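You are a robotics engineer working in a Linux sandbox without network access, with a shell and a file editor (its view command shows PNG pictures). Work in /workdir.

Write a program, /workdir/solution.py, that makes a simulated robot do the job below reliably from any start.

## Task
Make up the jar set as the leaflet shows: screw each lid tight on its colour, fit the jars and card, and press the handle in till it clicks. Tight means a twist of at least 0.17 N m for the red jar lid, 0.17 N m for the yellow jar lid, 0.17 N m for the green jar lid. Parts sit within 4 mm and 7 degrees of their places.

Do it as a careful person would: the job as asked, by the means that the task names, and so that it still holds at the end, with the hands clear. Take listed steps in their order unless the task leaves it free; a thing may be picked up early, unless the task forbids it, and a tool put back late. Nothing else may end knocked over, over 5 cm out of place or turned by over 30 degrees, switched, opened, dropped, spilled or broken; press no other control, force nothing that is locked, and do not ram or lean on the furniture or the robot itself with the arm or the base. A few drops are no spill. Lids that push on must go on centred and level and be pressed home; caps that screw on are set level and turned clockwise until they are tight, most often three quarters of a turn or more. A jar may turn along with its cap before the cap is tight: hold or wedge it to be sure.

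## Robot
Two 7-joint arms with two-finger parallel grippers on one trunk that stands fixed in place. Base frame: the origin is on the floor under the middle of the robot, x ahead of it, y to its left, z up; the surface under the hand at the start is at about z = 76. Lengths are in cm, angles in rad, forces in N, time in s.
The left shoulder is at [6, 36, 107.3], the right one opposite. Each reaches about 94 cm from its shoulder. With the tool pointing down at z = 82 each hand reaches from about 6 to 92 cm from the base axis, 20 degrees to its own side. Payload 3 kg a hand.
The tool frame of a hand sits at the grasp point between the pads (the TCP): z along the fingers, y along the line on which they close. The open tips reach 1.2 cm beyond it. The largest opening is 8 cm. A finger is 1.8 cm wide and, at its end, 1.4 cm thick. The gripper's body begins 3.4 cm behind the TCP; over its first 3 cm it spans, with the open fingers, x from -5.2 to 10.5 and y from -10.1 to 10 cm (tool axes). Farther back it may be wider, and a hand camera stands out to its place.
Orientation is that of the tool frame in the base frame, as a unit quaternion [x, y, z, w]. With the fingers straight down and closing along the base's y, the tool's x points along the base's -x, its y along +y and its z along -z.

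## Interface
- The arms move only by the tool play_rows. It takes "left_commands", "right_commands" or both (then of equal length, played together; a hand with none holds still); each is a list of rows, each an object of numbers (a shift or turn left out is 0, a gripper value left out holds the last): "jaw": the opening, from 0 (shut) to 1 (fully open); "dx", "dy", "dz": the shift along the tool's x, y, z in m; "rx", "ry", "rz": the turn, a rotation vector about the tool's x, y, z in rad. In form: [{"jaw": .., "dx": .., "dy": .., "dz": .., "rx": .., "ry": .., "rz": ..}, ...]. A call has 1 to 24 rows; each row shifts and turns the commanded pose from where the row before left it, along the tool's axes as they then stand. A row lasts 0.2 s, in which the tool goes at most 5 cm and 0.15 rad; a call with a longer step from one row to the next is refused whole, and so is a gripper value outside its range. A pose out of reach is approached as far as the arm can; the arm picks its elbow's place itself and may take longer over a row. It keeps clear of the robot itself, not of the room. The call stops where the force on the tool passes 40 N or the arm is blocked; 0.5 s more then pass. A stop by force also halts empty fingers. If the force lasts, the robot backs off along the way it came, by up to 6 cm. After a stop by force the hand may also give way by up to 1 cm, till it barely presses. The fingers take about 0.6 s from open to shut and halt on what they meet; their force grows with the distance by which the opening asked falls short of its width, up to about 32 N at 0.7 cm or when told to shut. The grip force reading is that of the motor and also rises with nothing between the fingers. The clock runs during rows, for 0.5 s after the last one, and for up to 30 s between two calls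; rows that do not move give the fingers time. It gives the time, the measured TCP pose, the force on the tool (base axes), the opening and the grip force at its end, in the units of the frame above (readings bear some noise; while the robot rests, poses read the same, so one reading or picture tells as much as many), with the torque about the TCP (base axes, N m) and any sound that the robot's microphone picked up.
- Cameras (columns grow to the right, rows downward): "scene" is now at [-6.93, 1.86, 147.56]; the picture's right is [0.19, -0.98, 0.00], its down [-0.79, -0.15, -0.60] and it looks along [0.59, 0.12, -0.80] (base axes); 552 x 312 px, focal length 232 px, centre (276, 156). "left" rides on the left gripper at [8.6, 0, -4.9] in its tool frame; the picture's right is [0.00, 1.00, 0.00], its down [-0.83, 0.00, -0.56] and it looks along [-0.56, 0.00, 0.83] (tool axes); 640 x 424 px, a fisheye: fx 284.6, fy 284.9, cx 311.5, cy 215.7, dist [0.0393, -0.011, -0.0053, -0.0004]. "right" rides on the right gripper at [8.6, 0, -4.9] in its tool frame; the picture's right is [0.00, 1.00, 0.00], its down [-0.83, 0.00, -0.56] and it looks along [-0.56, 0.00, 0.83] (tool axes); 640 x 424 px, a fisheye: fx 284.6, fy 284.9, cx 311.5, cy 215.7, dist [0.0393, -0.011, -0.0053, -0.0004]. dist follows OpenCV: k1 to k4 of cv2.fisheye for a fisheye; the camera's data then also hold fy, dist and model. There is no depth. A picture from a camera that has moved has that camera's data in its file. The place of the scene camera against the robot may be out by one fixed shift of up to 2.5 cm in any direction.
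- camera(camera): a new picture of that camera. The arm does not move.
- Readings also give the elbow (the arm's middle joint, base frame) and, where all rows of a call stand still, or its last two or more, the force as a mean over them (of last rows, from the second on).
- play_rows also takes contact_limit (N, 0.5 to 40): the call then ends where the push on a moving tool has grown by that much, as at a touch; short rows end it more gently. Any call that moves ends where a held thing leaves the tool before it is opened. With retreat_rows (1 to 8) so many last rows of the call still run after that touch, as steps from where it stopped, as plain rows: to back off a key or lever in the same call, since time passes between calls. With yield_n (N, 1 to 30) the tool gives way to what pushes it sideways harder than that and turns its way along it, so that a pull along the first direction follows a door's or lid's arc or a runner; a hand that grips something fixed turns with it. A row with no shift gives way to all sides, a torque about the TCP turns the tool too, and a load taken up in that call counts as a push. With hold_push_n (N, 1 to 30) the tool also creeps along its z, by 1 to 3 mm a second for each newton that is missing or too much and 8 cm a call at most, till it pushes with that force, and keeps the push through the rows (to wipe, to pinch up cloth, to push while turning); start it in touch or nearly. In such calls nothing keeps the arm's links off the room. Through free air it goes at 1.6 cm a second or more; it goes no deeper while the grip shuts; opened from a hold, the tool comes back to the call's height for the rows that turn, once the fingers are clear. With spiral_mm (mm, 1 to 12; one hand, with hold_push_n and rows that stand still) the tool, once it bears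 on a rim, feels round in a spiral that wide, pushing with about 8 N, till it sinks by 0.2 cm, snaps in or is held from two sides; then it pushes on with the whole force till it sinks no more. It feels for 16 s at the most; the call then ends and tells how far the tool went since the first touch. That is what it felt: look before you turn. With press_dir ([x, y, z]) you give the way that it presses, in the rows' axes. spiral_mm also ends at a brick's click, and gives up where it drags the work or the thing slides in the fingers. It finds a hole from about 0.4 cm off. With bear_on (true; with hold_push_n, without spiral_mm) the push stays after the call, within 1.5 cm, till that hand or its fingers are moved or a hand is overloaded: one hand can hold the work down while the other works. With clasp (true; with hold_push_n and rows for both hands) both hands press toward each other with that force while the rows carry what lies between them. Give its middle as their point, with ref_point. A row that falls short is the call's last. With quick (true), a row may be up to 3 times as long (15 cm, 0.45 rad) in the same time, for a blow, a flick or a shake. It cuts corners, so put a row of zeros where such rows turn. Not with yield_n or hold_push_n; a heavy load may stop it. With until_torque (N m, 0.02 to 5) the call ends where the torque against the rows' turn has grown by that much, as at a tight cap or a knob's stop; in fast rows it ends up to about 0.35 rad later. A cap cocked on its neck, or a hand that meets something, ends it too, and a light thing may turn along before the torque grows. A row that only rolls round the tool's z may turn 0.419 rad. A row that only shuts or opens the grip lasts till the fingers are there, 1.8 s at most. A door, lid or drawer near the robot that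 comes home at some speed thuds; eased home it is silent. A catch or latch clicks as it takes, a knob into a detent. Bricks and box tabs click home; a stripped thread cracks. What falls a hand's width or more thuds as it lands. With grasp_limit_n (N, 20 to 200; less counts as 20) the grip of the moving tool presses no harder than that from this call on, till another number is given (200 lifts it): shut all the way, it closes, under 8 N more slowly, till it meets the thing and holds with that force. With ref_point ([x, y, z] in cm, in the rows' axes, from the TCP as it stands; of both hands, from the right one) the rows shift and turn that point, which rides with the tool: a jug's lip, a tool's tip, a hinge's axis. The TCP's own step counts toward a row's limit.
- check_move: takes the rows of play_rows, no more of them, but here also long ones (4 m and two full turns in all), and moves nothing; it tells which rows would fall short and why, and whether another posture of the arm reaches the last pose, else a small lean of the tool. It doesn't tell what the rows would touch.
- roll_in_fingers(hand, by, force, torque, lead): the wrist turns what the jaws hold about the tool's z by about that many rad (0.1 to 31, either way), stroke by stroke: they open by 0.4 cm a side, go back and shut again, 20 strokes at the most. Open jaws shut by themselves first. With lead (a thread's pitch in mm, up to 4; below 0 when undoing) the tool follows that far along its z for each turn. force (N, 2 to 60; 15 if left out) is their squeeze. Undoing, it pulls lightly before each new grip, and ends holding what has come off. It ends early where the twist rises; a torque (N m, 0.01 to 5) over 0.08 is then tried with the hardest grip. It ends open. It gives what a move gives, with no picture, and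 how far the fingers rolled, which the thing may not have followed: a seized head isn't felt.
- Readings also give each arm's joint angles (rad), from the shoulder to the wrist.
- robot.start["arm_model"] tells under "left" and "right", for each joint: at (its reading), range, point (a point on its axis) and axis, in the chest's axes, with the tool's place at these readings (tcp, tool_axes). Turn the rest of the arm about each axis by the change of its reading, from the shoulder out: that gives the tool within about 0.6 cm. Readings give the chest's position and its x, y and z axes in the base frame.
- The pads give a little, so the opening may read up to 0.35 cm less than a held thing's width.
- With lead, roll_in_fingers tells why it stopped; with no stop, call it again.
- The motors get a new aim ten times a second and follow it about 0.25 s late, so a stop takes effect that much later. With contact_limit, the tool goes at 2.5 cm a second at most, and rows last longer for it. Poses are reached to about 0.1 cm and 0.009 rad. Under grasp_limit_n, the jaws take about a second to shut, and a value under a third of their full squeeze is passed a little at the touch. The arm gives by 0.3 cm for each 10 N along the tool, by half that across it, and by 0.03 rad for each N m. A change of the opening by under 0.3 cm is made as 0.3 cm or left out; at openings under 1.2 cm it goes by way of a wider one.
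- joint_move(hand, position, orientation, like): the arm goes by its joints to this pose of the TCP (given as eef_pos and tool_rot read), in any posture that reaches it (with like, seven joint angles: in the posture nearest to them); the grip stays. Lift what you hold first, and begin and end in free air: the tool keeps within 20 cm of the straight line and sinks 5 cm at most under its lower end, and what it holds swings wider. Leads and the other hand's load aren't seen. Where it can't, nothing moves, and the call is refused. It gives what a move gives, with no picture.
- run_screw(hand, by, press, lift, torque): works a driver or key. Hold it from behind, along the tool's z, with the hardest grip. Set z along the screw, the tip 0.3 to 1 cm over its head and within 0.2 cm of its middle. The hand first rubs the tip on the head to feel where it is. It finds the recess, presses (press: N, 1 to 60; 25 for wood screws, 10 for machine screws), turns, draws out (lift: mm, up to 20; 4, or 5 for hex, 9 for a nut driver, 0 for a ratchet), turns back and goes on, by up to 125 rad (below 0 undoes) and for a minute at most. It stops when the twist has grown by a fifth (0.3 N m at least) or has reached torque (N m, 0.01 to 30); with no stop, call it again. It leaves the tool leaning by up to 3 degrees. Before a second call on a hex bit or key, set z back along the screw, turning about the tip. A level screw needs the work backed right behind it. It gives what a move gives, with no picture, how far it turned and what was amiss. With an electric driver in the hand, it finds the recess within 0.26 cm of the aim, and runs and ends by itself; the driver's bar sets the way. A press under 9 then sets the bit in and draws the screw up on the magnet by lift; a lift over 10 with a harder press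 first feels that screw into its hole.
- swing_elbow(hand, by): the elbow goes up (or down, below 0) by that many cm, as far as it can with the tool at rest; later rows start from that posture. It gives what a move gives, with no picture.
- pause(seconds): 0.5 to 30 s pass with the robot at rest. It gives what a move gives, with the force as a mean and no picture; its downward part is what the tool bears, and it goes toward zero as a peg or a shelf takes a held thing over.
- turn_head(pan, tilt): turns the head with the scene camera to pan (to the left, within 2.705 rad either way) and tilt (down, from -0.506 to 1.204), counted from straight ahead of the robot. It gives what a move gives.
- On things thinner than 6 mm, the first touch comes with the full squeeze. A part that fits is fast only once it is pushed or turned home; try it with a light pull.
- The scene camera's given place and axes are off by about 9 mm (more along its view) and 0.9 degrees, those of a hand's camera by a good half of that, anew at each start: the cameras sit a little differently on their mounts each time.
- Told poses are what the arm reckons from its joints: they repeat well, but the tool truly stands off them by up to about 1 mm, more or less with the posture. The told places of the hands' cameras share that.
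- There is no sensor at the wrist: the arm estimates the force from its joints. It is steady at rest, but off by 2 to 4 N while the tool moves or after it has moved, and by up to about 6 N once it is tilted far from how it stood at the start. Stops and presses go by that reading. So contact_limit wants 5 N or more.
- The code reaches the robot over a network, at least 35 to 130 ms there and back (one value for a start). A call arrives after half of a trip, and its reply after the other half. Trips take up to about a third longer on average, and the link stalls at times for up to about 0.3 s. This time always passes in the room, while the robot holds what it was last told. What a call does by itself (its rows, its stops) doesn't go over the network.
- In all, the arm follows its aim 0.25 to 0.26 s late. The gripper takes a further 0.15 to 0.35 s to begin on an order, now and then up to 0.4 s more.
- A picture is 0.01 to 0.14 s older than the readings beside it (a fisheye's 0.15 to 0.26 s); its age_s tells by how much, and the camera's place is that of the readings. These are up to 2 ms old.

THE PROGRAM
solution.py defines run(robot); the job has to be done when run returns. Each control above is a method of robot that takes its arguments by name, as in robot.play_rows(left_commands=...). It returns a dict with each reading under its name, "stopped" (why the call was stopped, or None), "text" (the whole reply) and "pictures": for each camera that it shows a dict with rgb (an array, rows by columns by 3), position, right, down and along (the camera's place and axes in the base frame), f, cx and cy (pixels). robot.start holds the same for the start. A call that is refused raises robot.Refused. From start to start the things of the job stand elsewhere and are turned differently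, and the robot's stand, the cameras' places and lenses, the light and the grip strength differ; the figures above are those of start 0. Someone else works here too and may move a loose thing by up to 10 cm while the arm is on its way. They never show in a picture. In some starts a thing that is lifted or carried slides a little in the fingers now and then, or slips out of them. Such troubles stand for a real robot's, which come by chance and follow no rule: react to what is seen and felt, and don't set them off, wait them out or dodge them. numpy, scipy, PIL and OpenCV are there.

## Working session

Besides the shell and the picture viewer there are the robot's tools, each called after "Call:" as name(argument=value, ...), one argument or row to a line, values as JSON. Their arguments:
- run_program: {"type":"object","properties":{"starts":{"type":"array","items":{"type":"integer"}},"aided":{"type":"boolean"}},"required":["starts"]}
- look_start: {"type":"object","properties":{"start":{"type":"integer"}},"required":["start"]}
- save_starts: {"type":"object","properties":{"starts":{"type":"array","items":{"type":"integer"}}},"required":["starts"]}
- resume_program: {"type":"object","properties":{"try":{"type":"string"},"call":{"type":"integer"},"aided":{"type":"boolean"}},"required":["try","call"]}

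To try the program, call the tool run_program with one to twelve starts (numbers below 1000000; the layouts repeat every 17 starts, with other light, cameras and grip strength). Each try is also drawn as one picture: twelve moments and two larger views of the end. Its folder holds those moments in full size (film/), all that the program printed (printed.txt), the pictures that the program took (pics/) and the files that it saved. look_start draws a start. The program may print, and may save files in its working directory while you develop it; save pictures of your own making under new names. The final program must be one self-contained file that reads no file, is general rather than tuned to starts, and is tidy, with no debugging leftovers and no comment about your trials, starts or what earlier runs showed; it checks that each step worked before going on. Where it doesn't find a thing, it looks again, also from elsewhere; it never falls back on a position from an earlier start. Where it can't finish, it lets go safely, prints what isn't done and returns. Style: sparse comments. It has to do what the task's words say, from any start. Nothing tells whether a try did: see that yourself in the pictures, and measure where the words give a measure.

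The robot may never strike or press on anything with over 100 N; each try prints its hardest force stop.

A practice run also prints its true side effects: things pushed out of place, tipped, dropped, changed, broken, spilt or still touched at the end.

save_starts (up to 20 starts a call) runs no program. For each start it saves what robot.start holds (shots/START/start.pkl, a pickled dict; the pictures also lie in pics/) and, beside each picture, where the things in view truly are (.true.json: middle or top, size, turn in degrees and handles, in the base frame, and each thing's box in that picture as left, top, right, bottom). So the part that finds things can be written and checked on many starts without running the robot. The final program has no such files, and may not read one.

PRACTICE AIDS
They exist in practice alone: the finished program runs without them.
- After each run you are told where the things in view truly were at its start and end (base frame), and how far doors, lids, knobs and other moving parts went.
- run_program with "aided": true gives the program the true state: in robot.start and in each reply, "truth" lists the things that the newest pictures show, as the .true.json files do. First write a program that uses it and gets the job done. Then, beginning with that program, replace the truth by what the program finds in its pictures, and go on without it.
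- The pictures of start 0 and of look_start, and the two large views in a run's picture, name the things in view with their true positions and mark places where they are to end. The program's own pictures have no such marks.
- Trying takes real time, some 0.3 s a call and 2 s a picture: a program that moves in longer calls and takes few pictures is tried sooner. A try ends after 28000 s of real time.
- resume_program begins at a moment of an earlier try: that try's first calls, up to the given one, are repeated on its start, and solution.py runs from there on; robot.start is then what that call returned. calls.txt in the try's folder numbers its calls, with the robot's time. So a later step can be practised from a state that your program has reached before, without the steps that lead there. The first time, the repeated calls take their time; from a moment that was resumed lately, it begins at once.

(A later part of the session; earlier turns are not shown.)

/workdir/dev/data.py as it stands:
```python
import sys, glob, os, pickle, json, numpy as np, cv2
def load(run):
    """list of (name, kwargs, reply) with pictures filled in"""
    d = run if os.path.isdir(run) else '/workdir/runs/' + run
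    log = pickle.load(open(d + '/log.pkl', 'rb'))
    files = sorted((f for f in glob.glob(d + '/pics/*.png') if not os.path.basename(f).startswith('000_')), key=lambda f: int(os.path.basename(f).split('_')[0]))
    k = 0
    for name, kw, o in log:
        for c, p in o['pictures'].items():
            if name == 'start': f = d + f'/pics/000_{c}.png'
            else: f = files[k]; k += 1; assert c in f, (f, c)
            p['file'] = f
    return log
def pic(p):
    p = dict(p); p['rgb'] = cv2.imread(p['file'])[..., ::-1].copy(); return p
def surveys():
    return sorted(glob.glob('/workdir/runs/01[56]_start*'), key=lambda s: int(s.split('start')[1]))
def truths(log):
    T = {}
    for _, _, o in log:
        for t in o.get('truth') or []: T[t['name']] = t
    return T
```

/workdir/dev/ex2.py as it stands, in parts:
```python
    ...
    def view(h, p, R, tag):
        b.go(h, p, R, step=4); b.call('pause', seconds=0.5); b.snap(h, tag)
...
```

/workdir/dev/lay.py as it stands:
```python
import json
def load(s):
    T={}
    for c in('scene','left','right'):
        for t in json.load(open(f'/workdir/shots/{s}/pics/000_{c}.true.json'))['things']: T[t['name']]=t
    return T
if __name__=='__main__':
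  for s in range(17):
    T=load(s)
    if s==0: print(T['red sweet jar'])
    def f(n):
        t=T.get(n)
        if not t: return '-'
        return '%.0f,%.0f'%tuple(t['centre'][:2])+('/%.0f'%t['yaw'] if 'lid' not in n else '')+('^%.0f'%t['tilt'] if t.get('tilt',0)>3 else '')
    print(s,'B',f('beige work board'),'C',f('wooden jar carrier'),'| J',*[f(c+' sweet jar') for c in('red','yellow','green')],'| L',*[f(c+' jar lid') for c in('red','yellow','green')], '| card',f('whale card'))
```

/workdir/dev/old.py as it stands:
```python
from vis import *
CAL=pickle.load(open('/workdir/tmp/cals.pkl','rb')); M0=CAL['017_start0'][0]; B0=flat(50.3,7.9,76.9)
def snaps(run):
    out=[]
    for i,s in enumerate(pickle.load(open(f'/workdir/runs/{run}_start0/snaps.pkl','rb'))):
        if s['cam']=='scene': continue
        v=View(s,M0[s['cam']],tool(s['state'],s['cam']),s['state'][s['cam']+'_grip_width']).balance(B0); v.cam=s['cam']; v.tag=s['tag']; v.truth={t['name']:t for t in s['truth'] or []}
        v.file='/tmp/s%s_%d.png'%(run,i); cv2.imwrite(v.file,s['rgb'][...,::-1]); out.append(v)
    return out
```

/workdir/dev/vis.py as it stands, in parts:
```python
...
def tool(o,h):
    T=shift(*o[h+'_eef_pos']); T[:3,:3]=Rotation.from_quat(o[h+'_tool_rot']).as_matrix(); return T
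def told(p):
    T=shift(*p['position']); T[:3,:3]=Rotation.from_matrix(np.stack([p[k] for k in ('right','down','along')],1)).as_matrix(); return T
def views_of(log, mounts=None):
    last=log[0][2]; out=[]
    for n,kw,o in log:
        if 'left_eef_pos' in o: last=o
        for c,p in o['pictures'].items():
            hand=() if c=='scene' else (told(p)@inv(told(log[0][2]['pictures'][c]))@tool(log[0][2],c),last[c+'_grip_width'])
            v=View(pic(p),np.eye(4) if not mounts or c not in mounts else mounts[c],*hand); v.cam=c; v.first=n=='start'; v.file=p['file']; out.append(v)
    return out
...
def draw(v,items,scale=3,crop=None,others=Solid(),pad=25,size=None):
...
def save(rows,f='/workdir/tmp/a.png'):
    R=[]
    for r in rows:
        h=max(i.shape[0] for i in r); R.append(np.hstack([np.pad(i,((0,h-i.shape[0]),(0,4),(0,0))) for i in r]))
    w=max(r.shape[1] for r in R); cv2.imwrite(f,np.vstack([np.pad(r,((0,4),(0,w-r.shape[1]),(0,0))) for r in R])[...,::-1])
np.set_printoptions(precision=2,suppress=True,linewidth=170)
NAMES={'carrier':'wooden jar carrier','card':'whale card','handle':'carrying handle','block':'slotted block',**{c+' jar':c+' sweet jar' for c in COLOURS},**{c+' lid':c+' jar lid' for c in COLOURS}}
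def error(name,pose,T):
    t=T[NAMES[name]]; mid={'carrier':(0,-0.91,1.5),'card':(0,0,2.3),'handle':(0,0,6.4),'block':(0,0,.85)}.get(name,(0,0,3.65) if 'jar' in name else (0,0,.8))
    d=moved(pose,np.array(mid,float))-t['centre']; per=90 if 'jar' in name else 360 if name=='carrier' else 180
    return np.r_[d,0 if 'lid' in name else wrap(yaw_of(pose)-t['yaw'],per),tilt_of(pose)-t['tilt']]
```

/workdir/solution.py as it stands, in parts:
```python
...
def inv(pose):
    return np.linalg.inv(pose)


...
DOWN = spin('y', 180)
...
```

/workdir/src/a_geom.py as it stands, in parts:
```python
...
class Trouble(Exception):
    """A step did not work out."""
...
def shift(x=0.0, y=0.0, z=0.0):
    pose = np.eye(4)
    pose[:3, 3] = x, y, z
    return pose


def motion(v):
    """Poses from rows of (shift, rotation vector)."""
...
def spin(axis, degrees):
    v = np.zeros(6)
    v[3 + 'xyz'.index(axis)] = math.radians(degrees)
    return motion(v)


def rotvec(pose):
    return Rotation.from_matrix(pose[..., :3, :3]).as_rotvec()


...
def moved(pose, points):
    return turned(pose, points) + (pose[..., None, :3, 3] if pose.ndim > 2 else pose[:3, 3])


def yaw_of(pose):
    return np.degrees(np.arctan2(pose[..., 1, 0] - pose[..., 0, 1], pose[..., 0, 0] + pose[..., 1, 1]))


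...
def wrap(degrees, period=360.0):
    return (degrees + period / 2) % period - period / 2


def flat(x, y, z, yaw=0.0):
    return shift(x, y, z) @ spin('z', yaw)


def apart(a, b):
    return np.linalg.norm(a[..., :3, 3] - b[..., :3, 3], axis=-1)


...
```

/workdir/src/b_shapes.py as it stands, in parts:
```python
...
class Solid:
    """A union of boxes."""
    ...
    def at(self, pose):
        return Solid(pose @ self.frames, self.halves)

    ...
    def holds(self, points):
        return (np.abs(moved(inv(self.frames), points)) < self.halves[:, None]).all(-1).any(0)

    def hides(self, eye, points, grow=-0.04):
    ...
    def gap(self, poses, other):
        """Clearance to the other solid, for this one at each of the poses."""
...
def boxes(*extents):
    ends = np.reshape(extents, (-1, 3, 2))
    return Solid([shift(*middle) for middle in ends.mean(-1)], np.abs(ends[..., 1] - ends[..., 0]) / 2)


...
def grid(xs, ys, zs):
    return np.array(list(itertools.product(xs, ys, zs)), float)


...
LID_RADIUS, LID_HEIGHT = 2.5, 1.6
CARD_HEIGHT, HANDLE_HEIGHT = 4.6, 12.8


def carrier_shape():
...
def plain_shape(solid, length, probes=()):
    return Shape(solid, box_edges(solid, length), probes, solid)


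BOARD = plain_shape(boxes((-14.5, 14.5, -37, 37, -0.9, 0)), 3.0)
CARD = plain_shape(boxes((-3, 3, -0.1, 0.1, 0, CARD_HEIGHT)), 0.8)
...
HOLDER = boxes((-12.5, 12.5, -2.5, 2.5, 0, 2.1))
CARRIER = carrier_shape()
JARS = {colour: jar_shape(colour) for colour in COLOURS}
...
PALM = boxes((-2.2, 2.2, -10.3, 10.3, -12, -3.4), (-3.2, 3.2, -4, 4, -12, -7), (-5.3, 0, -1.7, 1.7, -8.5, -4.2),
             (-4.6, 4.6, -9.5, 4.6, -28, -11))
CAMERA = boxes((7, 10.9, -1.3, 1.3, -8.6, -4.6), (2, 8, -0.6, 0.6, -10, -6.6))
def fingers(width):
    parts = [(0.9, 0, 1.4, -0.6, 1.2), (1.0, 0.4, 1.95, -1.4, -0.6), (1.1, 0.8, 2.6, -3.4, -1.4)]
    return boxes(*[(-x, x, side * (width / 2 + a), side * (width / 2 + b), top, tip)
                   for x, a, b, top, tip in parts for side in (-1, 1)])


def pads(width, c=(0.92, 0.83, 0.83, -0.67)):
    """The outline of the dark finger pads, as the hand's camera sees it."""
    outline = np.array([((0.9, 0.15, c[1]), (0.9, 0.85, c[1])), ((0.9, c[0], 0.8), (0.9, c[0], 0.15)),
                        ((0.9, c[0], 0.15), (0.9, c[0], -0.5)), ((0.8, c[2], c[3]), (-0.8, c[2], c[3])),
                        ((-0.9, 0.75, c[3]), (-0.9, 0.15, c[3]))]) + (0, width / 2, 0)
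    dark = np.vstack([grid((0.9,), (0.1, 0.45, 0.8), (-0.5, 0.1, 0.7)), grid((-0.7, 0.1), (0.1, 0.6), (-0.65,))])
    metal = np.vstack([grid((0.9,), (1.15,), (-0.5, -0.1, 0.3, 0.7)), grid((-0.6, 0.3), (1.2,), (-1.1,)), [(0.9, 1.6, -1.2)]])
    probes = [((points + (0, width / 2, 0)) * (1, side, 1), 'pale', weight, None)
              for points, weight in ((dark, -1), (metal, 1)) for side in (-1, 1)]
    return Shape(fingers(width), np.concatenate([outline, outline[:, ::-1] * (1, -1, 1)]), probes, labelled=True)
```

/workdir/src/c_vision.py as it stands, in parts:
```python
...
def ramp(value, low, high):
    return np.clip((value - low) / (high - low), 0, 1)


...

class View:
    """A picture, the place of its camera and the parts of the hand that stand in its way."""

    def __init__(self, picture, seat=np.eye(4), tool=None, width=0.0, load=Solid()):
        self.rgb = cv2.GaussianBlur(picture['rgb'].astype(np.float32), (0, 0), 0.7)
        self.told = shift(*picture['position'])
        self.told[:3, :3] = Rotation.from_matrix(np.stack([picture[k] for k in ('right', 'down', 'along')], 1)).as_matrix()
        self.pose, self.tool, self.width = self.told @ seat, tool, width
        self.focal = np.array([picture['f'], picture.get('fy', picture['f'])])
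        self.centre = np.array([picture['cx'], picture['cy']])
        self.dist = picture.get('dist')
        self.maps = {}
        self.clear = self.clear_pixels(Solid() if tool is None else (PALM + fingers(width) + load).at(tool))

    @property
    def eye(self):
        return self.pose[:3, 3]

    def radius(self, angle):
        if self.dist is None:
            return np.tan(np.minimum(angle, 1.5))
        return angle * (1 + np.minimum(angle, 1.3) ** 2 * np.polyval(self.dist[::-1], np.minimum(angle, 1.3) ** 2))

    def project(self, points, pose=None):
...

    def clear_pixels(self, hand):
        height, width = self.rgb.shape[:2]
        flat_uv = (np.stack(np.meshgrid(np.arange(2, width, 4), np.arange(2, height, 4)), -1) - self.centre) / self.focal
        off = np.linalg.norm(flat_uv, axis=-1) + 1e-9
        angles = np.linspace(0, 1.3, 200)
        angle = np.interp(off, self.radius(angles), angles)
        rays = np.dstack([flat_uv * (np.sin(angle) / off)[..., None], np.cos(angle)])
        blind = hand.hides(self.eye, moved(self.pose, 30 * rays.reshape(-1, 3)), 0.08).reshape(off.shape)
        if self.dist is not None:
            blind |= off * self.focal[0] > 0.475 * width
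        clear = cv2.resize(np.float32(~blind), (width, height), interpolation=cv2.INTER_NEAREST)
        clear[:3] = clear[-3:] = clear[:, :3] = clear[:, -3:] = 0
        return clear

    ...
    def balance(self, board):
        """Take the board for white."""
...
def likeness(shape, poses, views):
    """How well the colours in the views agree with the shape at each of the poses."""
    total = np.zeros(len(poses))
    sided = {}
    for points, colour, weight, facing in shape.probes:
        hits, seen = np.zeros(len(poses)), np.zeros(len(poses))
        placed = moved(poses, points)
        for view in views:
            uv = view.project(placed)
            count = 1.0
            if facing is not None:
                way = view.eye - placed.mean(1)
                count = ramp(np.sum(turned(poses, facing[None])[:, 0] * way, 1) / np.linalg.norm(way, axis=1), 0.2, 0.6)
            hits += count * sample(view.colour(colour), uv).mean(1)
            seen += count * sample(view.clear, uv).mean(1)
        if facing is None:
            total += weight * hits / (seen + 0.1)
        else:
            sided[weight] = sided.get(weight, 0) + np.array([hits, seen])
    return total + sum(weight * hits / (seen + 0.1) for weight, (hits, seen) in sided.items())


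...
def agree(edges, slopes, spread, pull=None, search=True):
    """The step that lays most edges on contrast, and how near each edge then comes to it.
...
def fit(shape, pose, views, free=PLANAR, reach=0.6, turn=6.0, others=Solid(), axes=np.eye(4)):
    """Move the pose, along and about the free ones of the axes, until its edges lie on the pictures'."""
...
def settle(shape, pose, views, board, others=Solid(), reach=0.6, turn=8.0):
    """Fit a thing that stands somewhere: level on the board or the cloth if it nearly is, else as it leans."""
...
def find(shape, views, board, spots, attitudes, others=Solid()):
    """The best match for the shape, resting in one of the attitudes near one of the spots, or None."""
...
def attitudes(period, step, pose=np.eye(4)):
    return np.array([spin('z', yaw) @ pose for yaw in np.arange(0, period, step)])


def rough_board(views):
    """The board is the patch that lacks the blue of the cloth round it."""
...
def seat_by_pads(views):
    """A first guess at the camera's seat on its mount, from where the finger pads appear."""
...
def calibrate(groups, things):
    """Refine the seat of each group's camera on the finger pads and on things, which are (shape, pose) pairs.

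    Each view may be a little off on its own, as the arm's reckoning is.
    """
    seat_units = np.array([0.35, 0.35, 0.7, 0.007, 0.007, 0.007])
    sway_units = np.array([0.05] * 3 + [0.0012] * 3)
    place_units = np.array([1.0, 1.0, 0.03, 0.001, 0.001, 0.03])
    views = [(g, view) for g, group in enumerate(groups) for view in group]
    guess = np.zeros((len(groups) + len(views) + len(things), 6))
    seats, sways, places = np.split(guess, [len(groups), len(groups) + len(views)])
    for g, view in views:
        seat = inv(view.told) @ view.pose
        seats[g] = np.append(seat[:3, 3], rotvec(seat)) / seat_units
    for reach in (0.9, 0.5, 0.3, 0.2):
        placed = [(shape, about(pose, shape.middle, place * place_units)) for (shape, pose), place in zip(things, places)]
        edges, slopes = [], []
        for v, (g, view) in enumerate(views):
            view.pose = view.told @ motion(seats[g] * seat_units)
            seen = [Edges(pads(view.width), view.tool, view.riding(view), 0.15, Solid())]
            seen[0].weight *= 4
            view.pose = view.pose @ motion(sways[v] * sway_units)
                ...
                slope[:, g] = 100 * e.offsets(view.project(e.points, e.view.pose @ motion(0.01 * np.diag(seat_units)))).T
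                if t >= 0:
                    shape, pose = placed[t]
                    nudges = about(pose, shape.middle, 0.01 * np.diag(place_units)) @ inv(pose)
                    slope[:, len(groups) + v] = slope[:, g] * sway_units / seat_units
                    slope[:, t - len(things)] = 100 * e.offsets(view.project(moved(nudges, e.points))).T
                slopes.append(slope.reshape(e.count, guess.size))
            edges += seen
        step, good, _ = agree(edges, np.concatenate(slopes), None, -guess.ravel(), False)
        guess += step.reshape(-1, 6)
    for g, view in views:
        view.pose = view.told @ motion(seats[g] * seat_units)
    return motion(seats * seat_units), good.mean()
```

```bash
cd /workdir; cat dev/ex4.py; cut -c1-170 runs/012_start0/printed.txt | grep -v STOPPED | tail -42; ls runs/012_start0; python - <<'E'
import sys,pickle; sys.path.insert(0,'dev')
from lay import load
print({(load(s)['beige work board']['foot_top_z'][1],tuple(pickle.load(open(f'shots/{s}/start.pkl','rb'))['chest position'])) for s in range(17)})
E
```

```text
def run(robot):
    b = Bot(robot)
    def yaw(): R = b.pose('left')[1]; return math.degrees(math.atan2(-R[1,0], -R[0,0]))
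    def tr():
        t = truth(b.call('camera', camera='left'))
        return [int(t[n]['yaw']) for n in ('red jar lid', 'red sweet jar', 'wooden jar carrier')], t['red jar lid']['centre'][2]
    def st(o): print('%.2f/%.0f/%.2f' % (o['left_eef_pos'][2], o['left_contact_force'][2], o['left_ft_torque'][2]), *extra(o), end=' ')
    done = False
    for k in range(9):
        st(b.call('play_rows', left_commands=[dict(dz=0.001)] * 4))
        for j in range(6):
            o = b.call('play_rows', left_commands=[dict(rz=0.0655, dz=0.004 * 0.0655 / 6.283)] * 4); st(o)
            if o['left_ft_torque'][2] > 0.45: done = True; break
        t = tr(); print('%.1f' % yaw(), t, b.last['left_grip_width'])
        if done or abs(t[0][2] + 90) > 4: break
        b.call('play_rows', left_commands=[dict(dz=-0.004)])
        b.jaw('left', 0.75)
        b.go('left', [54.3, 14.5, t[1] + 0.9], down(-45)); st(b.jaw('left', 0.0))
    b.call('play_rows', left_commands=[dict(dz=-0.004)])
    b.jaw('left', 0.75)
    b.go('left', [54.3, 14.5, t[1] + 0.9], down(-75)); b.jaw('left', 0.0)
    st(b.call('play_rows', left_commands=[dict(dz=0.001)] * 7))
    for k in range(8):
        o = b.call('play_rows', left_commands=[dict(rz=0.01745 * 2)]); st(o); print(tr())
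    for k in range(16):
        o = b.call('play_rows', left_commands=[dict(rz=-0.01745 * 2)]); st(o); print('-', tr())
85.94/10/0.13 85.91/9/-0.10 85.91/10/-0.08 85.86/10/-0.06 85.84/6/0.05 85.82/6/-0.16 85.81/9/0.00 -135.0 ([46, -94, -90], 84.9) 4.92
85.79/1/-0.04 85.78/10/-0.04 85.76/11/-0.08 85.75/10/-0.25 85.73/8/0.19 85.71/8/-0.20 85.69/9/-0.02 85.66/8/0.02 -134.9 ([-44, -94, -90], 84.8) 4.98
85.67/2/-0.06 85.66/11/-0.09 85.65/11/0.17 85.63/12/-0.18 85.62/11/-0.04 85.60/8/0.00 85.58/10/0.09 85.53/8/-0.01 -135.0 ([-134, -95, -90], 84.7) 4.92
85.63/2/-0.14 85.63/11/-0.14 85.61/10/-0.12 85.59/10/0.07 85.58/8/-0.03 85.54/7/0.00 85.52/8/-0.19 85.50/8/-0.10 -134.6 ([137, -95, -90], 84.6) 4.98
85.50/1/-0.15 85.47/10/-0.02 85.46/10/-0.14 85.44/9/0.08 85.42/6/-0.13 85.41/7/-0.14 85.38/9/-0.04 85.38/9/0.23 -134.5 ([49, -95, -90], 84.6) 4.92
85.47/1/0.04 85.46/10/0.03 85.44/9/0.29 85.45/9/0.43 85.44/7/0.13 85.42/8/0.22 85.45/8/0.27 heard: thud 85.43/8/0.41 heard: thud -134.1 ([-36, -171, -166], 84.5) 4.95
85.39/16/-0.12 85.37/15/0.49 ([-37, -172, -167], 84.5)
85.35/16/0.39 ([-37, -172, -167], 84.5)
85.31/14/0.36 ([-38, -172, -167], 84.5)
85.26/13/0.35 ([-38, -172, -167], 84.5)
85.24/12/0.50 ([-38, -173, -167], 84.5)
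85.25/11/0.58 ([-40, -175, -169], 84.5)
85.25/12/0.57 ([-42, -177, -171], 84.5)
85.22/13/0.61 ([-42, -177, -171], 84.5)
85.22/13/-0.10 - ([-41, -177, -171], 84.5)
85.22/13/-0.19 - ([-39, -174, -171], 84.5)
85.22/13/-0.12 - ([-37, -172, -171], 84.5)
85.22/12/-0.06 - ([-35, -170, -171], 84.5)
85.22/13/-0.24 - ([-34, -169, -171], 84.5)
85.22/13/-0.08 - ([-31, -166, -171], 84.5)
85.22/12/-0.25 - ([-30, -166, -171], 84.5)
85.22/12/-0.24 - ([-28, -166, -171], 84.5)
85.22/12/-0.36 - ([-26, -166, -171], 84.5)
85.23/12/-0.42 - ([-24, -166, -171], 84.5)
85.23/12/-0.42 - ([-22, -166, -171], 84.5)
85.23/13/-0.31 - ([-20, -166, -171], 84.5)
85.23/11/-0.10 - ([-18, -166, -171], 84.5)
85.24/11/-0.30 - ([-16, -166, -171], 84.5)
85.24/12/-0.25 - ([-14, -166, -171], 84.5)
85.24/12/-0.33 - ([-11, -166, -171], 84.5)
calls.txt
film
film.png
pics
printed.txt
solution.py
{(76.9, (-0.01, 0.01, 107.28)), (76.9, (-0.0, 0.01, 107.29)), (76.9, (0.01, -0.0, 107.29)), (76.9, (-0.01, -0.01, 107.3)), (76.9, (-0.01, 0.01, 107.3)), (76.9, (0.0, 0.0, 107.3)), (76.9, (0.0, 0.0, 107.31)), (76.9, (0.0, -0.01, 107.29)), (76.9, (0.01, 0.02, 107.3)), (76.9, (-0.01, 0.01, 107.29)), (76.9, (0.0, 0.01, 107.31)), (76.9, (0.02, 0.01, 107.3)), (76.9, (0.01, 0.01, 107.29)), (76.9, (-0.01, -0.0, 107.28))}
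```

```bash
cd /workdir; python - <<'E'
import re
s=open('src/b_shapes.py').read()
a=s.index("BOARD = plain_shape"); b=s.index("CARRIER = carrier_shape()")
s=s[:a]+'''def card_shape():
    face = [(grid((-2.3, -1.2, 2.3), (y,), (0.7, 3.0, 3.7)), 'pale', 1.0, np.array([0, np.sign(y), 0])) for y in (-0.1, 0.1)]
    return plain_shape(boxes((-3, 3, -0.1, 0.1, 0, CARD_HEIGHT)), 0.8, face)


def handle_shape():
    solid = boxes((-11.45, 11.45, -0.9, 0.9, 11.4, HANDLE_HEIGHT), (-11.45, -10.65, -0.9, 0.9, 0, 12), (10.65, 11.45, -0.9, 0.9, 0, 12))
    wood = np.vstack([grid(np.linspace(-11, 11, 9), (-0.5, 0.5), (12.1,)), grid((-11.05, 11.05), (-0.5, 0.5), (3, 6, 9))])
    return plain_shape(solid, 2.0, [(wood, 'wood', 1.0, None)])


def stand_shape(length, width, groove, height, content=Solid()):
    """A wooden strip with a groove along it."""
    x, y = length / 2, width / 2
    solid = boxes((-x, x, -y, y, 0, GROOVE_FLOOR), (-x, x, -y, -groove / 2, 0, height), (-x, x, groove / 2, y, 0, height))
    wood = grid(np.linspace(0.4 - x, x - 0.4, 6), (0.4 - y, y - 0.4), (0.3, height - 0.3))
    beside = np.vstack([grid((-x - 1, x + 1), (-1, 1), (height,)), grid((-x / 2, x / 2), (-y - 1, y + 1), (height,))])
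    shape = plain_shape(solid, 2.0, [(wood, 'wood', 1.0, None), (beside, 'wood', -0.5, None)])
    shape.solid += content.at(shift(z=GROOVE_FLOOR))
    return shape


BOARD = plain_shape(boxes((-14.5, 14.5, -37, 37, -0.9, 0)), 3.0)
CARD, HANDLE = card_shape(), handle_shape()
BLOCK, HOLDER = stand_shape(8, 4, 0.4, 1.7, CARD.solid), stand_shape(25, 5, 2.1, 2.1, HANDLE.solid)
'''+s[b:]
s=s.replace("CARD_HEIGHT, HANDLE_HEIGHT = 4.6, 12.8\n","CARD_HEIGHT, HANDLE_HEIGHT, GROOVE_FLOOR = 4.6, 12.8, 0.5\n")
s=s.replace("def pads(width, c=(0.92, 0.83, 0.83, -0.67)):","def pads(width):").replace("c[0]","0.92").replace("c[1]","0.83").replace("c[2]","0.83").replace("c[3]","-0.67")
s=s.replace('''def pads(width):''','''def hand(width):
    return PALM + CAMERA + fingers(width)


def pads(width):''')
open('src/b_shapes.py','w').write(s)

s=open('src/c_vision.py').read()
a=s.index("class View:"); b=s.index("    @property\n    def eye")
s=s[:a]+'''def camera_pose(picture):
    pose = shift(*picture['position'])
    pose[:3, :3] = Rotation.from_matrix(np.stack([picture[k] for k in ('right', 'down', 'along')], 1)).as_matrix()
    return pose


class View:
    """A picture, the place of its camera and the parts of the hand that stand in its way."""

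    def __init__(self, picture, told, seat=np.eye(4), tool=None, width=0.0):
        self.rgb = cv2.GaussianBlur(picture['rgb'].astype(np.float32), (0, 0), 0.7)
        self.told, self.tool, self.width = told, tool, width
        self.focal = np.array([picture['f'], picture.get('fy', picture['f'])])
        self.centre = np.array([picture['cx'], picture['cy']])
        self.dist = picture.get('dist')
        self.reseat(seat)

    def reseat(self, seat):
        """Set how far the camera truly sits from its told place."""
        self.pose, self.maps = self.told @ seat, {}
        self.clear = self.clear_pixels(Solid() if self.tool is None else (PALM + fingers(self.width)).at(self.tool))

'''+s[b:]
s=s.replace("def clear_pixels(self, hand):","def clear_pixels(self, blinds):").replace("blind = hand.hides(","blind = blinds.hides(")
s=s.replace('''    for view in views:
        view.pose = view.told @ seat
    return seen.share''','''    for view in views:
        view.reseat(seat)''')
s=s.replace('''    for g, view in views:
        view.pose = view.told @ motion(seats[g] * seat_units)
    return motion(seats * seat_units), good.mean()''','''    for g, view in views:
        view.reseat(motion(seats[g] * seat_units))
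    return motion(seats * seat_units)''')
s=s.replace("step, good, _ = agree(edges, np.concatenate(slopes), None, -guess.ravel(), False)\n        guess += step.reshape(-1, 6)","guess += agree(edges, np.concatenate(slopes), None, -guess.ravel(), False)[0].reshape(-1, 6)")
s=s.replace("sway_units = np.array([0.05] * 3","sway_units = np.array([0.07] * 3")
open('src/c_vision.py','w').write(s)

s=open('dev/vis.py').read()
s=s.replace("""            hand=() if c=='scene' else (told(p)@inv(told(log[0][2]['pictures'][c]))@tool(log[0][2],c),last[c+'_grip_width'])
            v=View(pic(p),np.eye(4) if not mounts or c not in mounts else mounts[c],*hand);""","""            hd=() if c=='scene' else (tool(last,c),last[c+'_grip_width'])
            tl=told(p) if c=='scene' else tool(last,c)@inv(tool(log[0][2],c))@told(log[0][2]['pictures'][c])
            v=View(pic(p),tl,np.eye(4) if not mounts or c not in mounts else mounts[c],*hd); v.truth={t['name']:t for t in o.get('truth') or []};""")
s=s.replace("'block':'slotted block',","'block':'slotted block','holder':'handle holder',").replace("'block':(0,0,.85)}","'block':(0,0,.85),'holder':(0,0,1.05)}")
open('dev/vis.py','w').write(s)
s=open('dev/old.py').read()
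s=s.replace("View(s,M0","View(s,told(s),M0"); open('dev/old.py','w').write(s)
E
cat > src/d_arm.py <<'E'


# ---------------------------------------------------------------- arms

OPEN = 8.0


class Link:
    """The robot, its latest readings and the sounds that it has reported."""

    def __init__(self, robot):
        self.robot, self.reading, self.heard = robot, robot.start, ''

    def call(self, control, **arguments):
        try:
            reply = getattr(self.robot, control)(**arguments)
        except self.robot.Refused as refusal:
            raise Trouble(f'{control} was refused: {refusal}') from None
        if 'left_eef_pos' in reply:
            self.reading = reply
        self.heard += ''.join(line for line in reply['text'].splitlines() if line.startswith('heard'))
        return reply


def rows_through(start, poses):
    steps = inv(np.array([start, *poses[:-1]])) @ np.array(poses)
    return [dict(zip(('dx', 'dy', 'dz', 'rx', 'ry', 'rz'), map(float, (*step[:3, 3] / 100, *rotvec(step))))) for step in steps]


class Arm:
    """An arm with its gripper and camera. Its aim is the pose that the rows so far have asked for."""

    def __init__(self, link, name):
        self.link, self.name = link, name
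        self.side = 1 if name == 'left' else -1
        self.shoulder = np.add(link.reading['chest position'], (6, 36 * self.side, 0))
        self.home = flat(36, 46 * self.side, 108) @ DOWN
        self.aim = self.pose
        self.mount, self.seat = inv(self.pose) @ camera_pose(link.reading['pictures'][name]), np.eye(4)
        self.load, self.held, self.grip = None, None, None

    @property
    def pose(self):
        pose = shift(*self.link.reading[f'{self.name}_eef_pos'])
        pose[:3, :3] = Rotation.from_quat(self.link.reading[f'{self.name}_tool_rot']).as_matrix()
        return pose

    @property
    def width(self):
        return self.link.reading[f'{self.name}_grip_width']

    def easy_heading(self, poses):
        """The heading of the hand with the wrist in the middle of its range."""
        way = poses[..., :2, 3] - self.shoulder[:2]
        return np.degrees(np.arctan2(way[..., 1], way[..., 0])) - 45 * self.side

    def twist(self, poses):
        return wrap(yaw_of(poses @ DOWN) - self.easy_heading(poses))

    def strain(self, poses):
        """How awkward the poses are for this arm; infinite where it can't take them."""
        way = poses[..., :3, 3] - 21 * poses[..., :3, 2] - self.shoulder
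        axial = np.sum(way * poses[..., :3, 2], -1)
        radial = np.sqrt(np.maximum(np.sum(way ** 2, -1) - axial ** 2, 0))
        spare, twist = 71.7 - np.hypot(axial, radial - 8.8), np.abs(self.twist(poses))
        cost = 3 * ramp(-spare, -6, -1) ** 2 + 3 * ramp(twist, 110, 155) ** 2 + twist / 300 + ramp(-spare, -40, 0)
        return np.where((spare > 1) & (twist < 155), cost, np.inf)

    def within_reach(self, pose):
        way = pose[:2, 3] - self.shoulder[:2]
        return shift(*way * (np.clip(np.linalg.norm(way), 32, 75) / np.linalg.norm(way) - 1)) @ pose

    def line(self, start, end, step=3.5, turn=0.13):
        """Poses along a straight line, turning the way that the wrist can."""
        ends = np.array([start, end])
        headings = self.easy_heading(ends) + self.twist(ends)
        leans = [rotvec(spin('z', -heading) @ pose @ DOWN) for heading, pose in zip(headings, ends)]
        a, b = np.column_stack([ends[:, :3, 3], headings, leans])
        angle = abs(math.radians(b[3] - a[3])) + np.linalg.norm(b[4:] - a[4:])
        count = math.ceil(max(apart(start, end) / step, angle / turn, 1))
        return [flat(*v[:4]) @ motion([0, 0, 0, *v[4:]]) @ DOWN for v in np.linspace(a, b, count + 1)[1:]]

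    def path(self, goals, *pace):
        return [pose for a, b in zip([self.aim, *goals], goals) for pose in self.line(a, b, *pace)]

    def can_pass(self, goals):
        rows = rows_through(self.aim, self.path(goals, 100, 1.4))[:24]
        return 'every row is in reach' in self.link.call('check_move', **{f'{self.name}_commands': rows})

    def go(self, *goals, step=3.5, turn=0.13, opening=None, **options):
        """Move through the goals; gives the reason if the move was stopped."""
        poses = self.path(goals, step, turn)
        rows = rows_through(self.aim, poses)
        if opening is not None:
            rows[0]['jaw'] = opening / OPEN
        for first in range(0, len(rows), 24):
            stopped = self.link.call('play_rows', **{f'{self.name}_commands': rows[first:first + 24]}, **options)['stopped']
            if stopped:
                self.aim = self.pose
                return stopped
        self.aim = poses[-1]
        return None

    def jaws(self, opening):
        self.link.call('play_rows', **{f'{self.name}_commands': [{'jaw': min(opening / OPEN, 1.0)}]})

    def rest(self):
        """Let the arm come to rest in free air, and count further moves from where it truly is."""
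        self.link.call('pause', seconds=0.5)
        self.aim = self.pose

    def look(self, board):
        picture = self.link.call('camera', camera=self.name)['pictures'][self.name]
        return View(picture, self.pose @ self.mount, self.seat, self.pose, self.width).balance(board)
E
cat > tmp/t5.py <<'E'
import sys; sys.path.insert(0,'dev')
from vis import *
E={}; OUT={}
for r in surveys():
    t0=time.time(); log=load(r); T=truths(log); V=views_of(log)
    G=[[v for v in V if v.cam==c and not v.first] for c in('left','right')]; V=G[0]+G[1]
    b=rough_board(V)
    for g in G: seat_by_pads([v.balance(b) for v in g])
    b=fit(BOARD,b,V,reach=1.2,turn=2).pose
    M=calibrate(G,[(BOARD,b)]); b=fit(BOARD,b,V,reach=.4,turn=1).pose
    spots=moved(b,grid(np.arange(-22,16),np.arange(-44,55),(0,)))
    jobs=[('carrier',CARRIER,attitudes(360,10)),('holder',HOLDER,attitudes(180,10)),('block',BLOCK,attitudes(180,15))]
    others=Solid(); OUT[r]={}
    for n,s,a in jobs:
        sp=spots[np.array([others.gap(shift(*p)@shift(z=.3),boxes((-.1,.1,-.1,.1,0,.1)))[0] if 0 else 1 for p in spots])>0]
        if len(others.halves): sp=spots[~Solid(others.frames,others.halves+(2,2,5)).holds(spots)]
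        F=find(s,V,b,sp,a,others)
        if not F: print(r[-2:],n,'NOT FOUND'); continue
        e=error(n,F.pose,T); E.setdefault(n,[]).append(np.r_[e,F.share,F.looks,F.count]); others+=s.bulk.at(F.pose); OUT[r][n]=F.pose
        if np.abs(e[:3]).max()>.3 or abs(e[3])>2 or abs(e[4])>2.5: print(r[-2:],n,e,'%.2f %.2f'%(F.share,F.looks),F.count,T[NAMES[n]]['tilt'])
        if n!='carrier':
            m,sh={'holder':('handle',HANDLE),'block':('card',CARD)}[n]
            F=fit(sh,F.pose@shift(z=.5),V,reach=.5,turn=2,others=s.bulk.at(F.pose)); E.setdefault(m,[]).append(np.r_[error(m,F.pose,T),F.share,likeness(sh,F.pose[None],V),F.count])
print('time',time.time()-t0)
for k,a in E.items(): a=np.array(a); print(k,'med',np.median(a,0),'max',np.max(np.abs(a[:,:5]),0),'min',a[:,5:].min(0))
E
python tmp/t5.py
```

```text
t2 block NOT FOUND
t3 block [-10.9  -14.1    0.09 -89.39  13.13] 0.83 0.54 20 0
t4 block [-15.13 -15.76  -0.61 -87.49   3.62] 0.82 0.45 9 0
t6 holder [ 0.45 -0.23 -0.11 -0.05  0.  ] 0.69 0.79 226 0
t6 block [0.36 0.14 0.06 0.33 0.  ] 0.64 0.56 86 0
time 4.138605117797852
carrier med [  0.03   0.01   0.1    0.05   0.     0.7    0.95 574.  ] max [0.14 0.09 0.16 0.57 0.66] min [  0.59   0.9  466.  ]
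holder med [  0.02  -0.07   0.09  -0.1    0.     0.69   0.81 229.  ] max [0.45 0.23 0.25 0.41 0.  ] min [  0.61   0.78 203.  ]
handle med [ -0.03  -0.06   0.04  -0.07   0.     0.69   0.95 132.  ] max [0.35 0.19 0.2  0.62 0.  ] min [  0.62   0.9  121.  ]
block med [  0.01  -0.08   0.08   0.16   0.     0.77   0.59 108.  ] max [15.13 15.76  0.61 89.39 13.13] min [0.64 0.45 9.  ]
card med [ 0.1  -0.16  0.03  0.41  0.    0.61  0.73 72.5 ] max [16.   15.39  0.66 88.96 13.13] min [ 0.31  0.45 27.  ]
```

```bash
cd /workdir; cat > tmp/t6.py <<'E'
import sys; sys.path.insert(0,'dev')
from vis import *
R=[]
for r in ('016_start2','016_start3','016_start6'):
    log=load(r); T=truths(log); V=views_of(log)
    G=[[v for v in V if v.cam==c and not v.first] for c in('left','right')]; V=G[0]+G[1]
    b=rough_board(V)
    for g in G: seat_by_pads([v.balance(b) for v in g])
    b=fit(BOARD,b,V,reach=1.2,turn=2).pose
    M=calibrate(G,[(BOARD,b)]); b=fit(BOARD,b,V,reach=.4,turn=1).pose
    p=flat(*T['slotted block']['centre'][:2],76.9,T['slotted block']['yaw'])
    print(b[:3,3]-T['beige work board']['centre'],likeness(BLOCK,p[None],V),[likeness(BLOCK,p[None],[v]) for v in V]); F=settle(BLOCK,p,V,b); print(F.share,F.count)
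    R.append([draw(v,[(BLOCK,p),(CARD,p@shift(z=.5))],crop=1,size=240,pad=15) for v in V[3:]])
save(R)
E
python tmp/t6.py
```

```text
[ 0.07 -0.07  0.5 ] [0.61] [array([0.]), array([0.5]), array([0.69]), array([0.63]), array([0.53]), array([0.46]), array([0.53]), array([0.])]
0.5555555555555556 80
[ 0.01 -0.15  0.5 ] [0.59] [array([0.]), array([0.53]), array([0.64]), array([0.66]), array([0.5]), array([0.42]), array([0.53]), array([0.])]
0.7551020408163265 111
[ 0.13 -0.07  0.5 ] [0.56] [array([0.]), array([0.51]), array([0.45]), array([0.54]), array([0.49]), array([0.53]), array([0.52]), array([0.])]
0.6268656716417911 84
```

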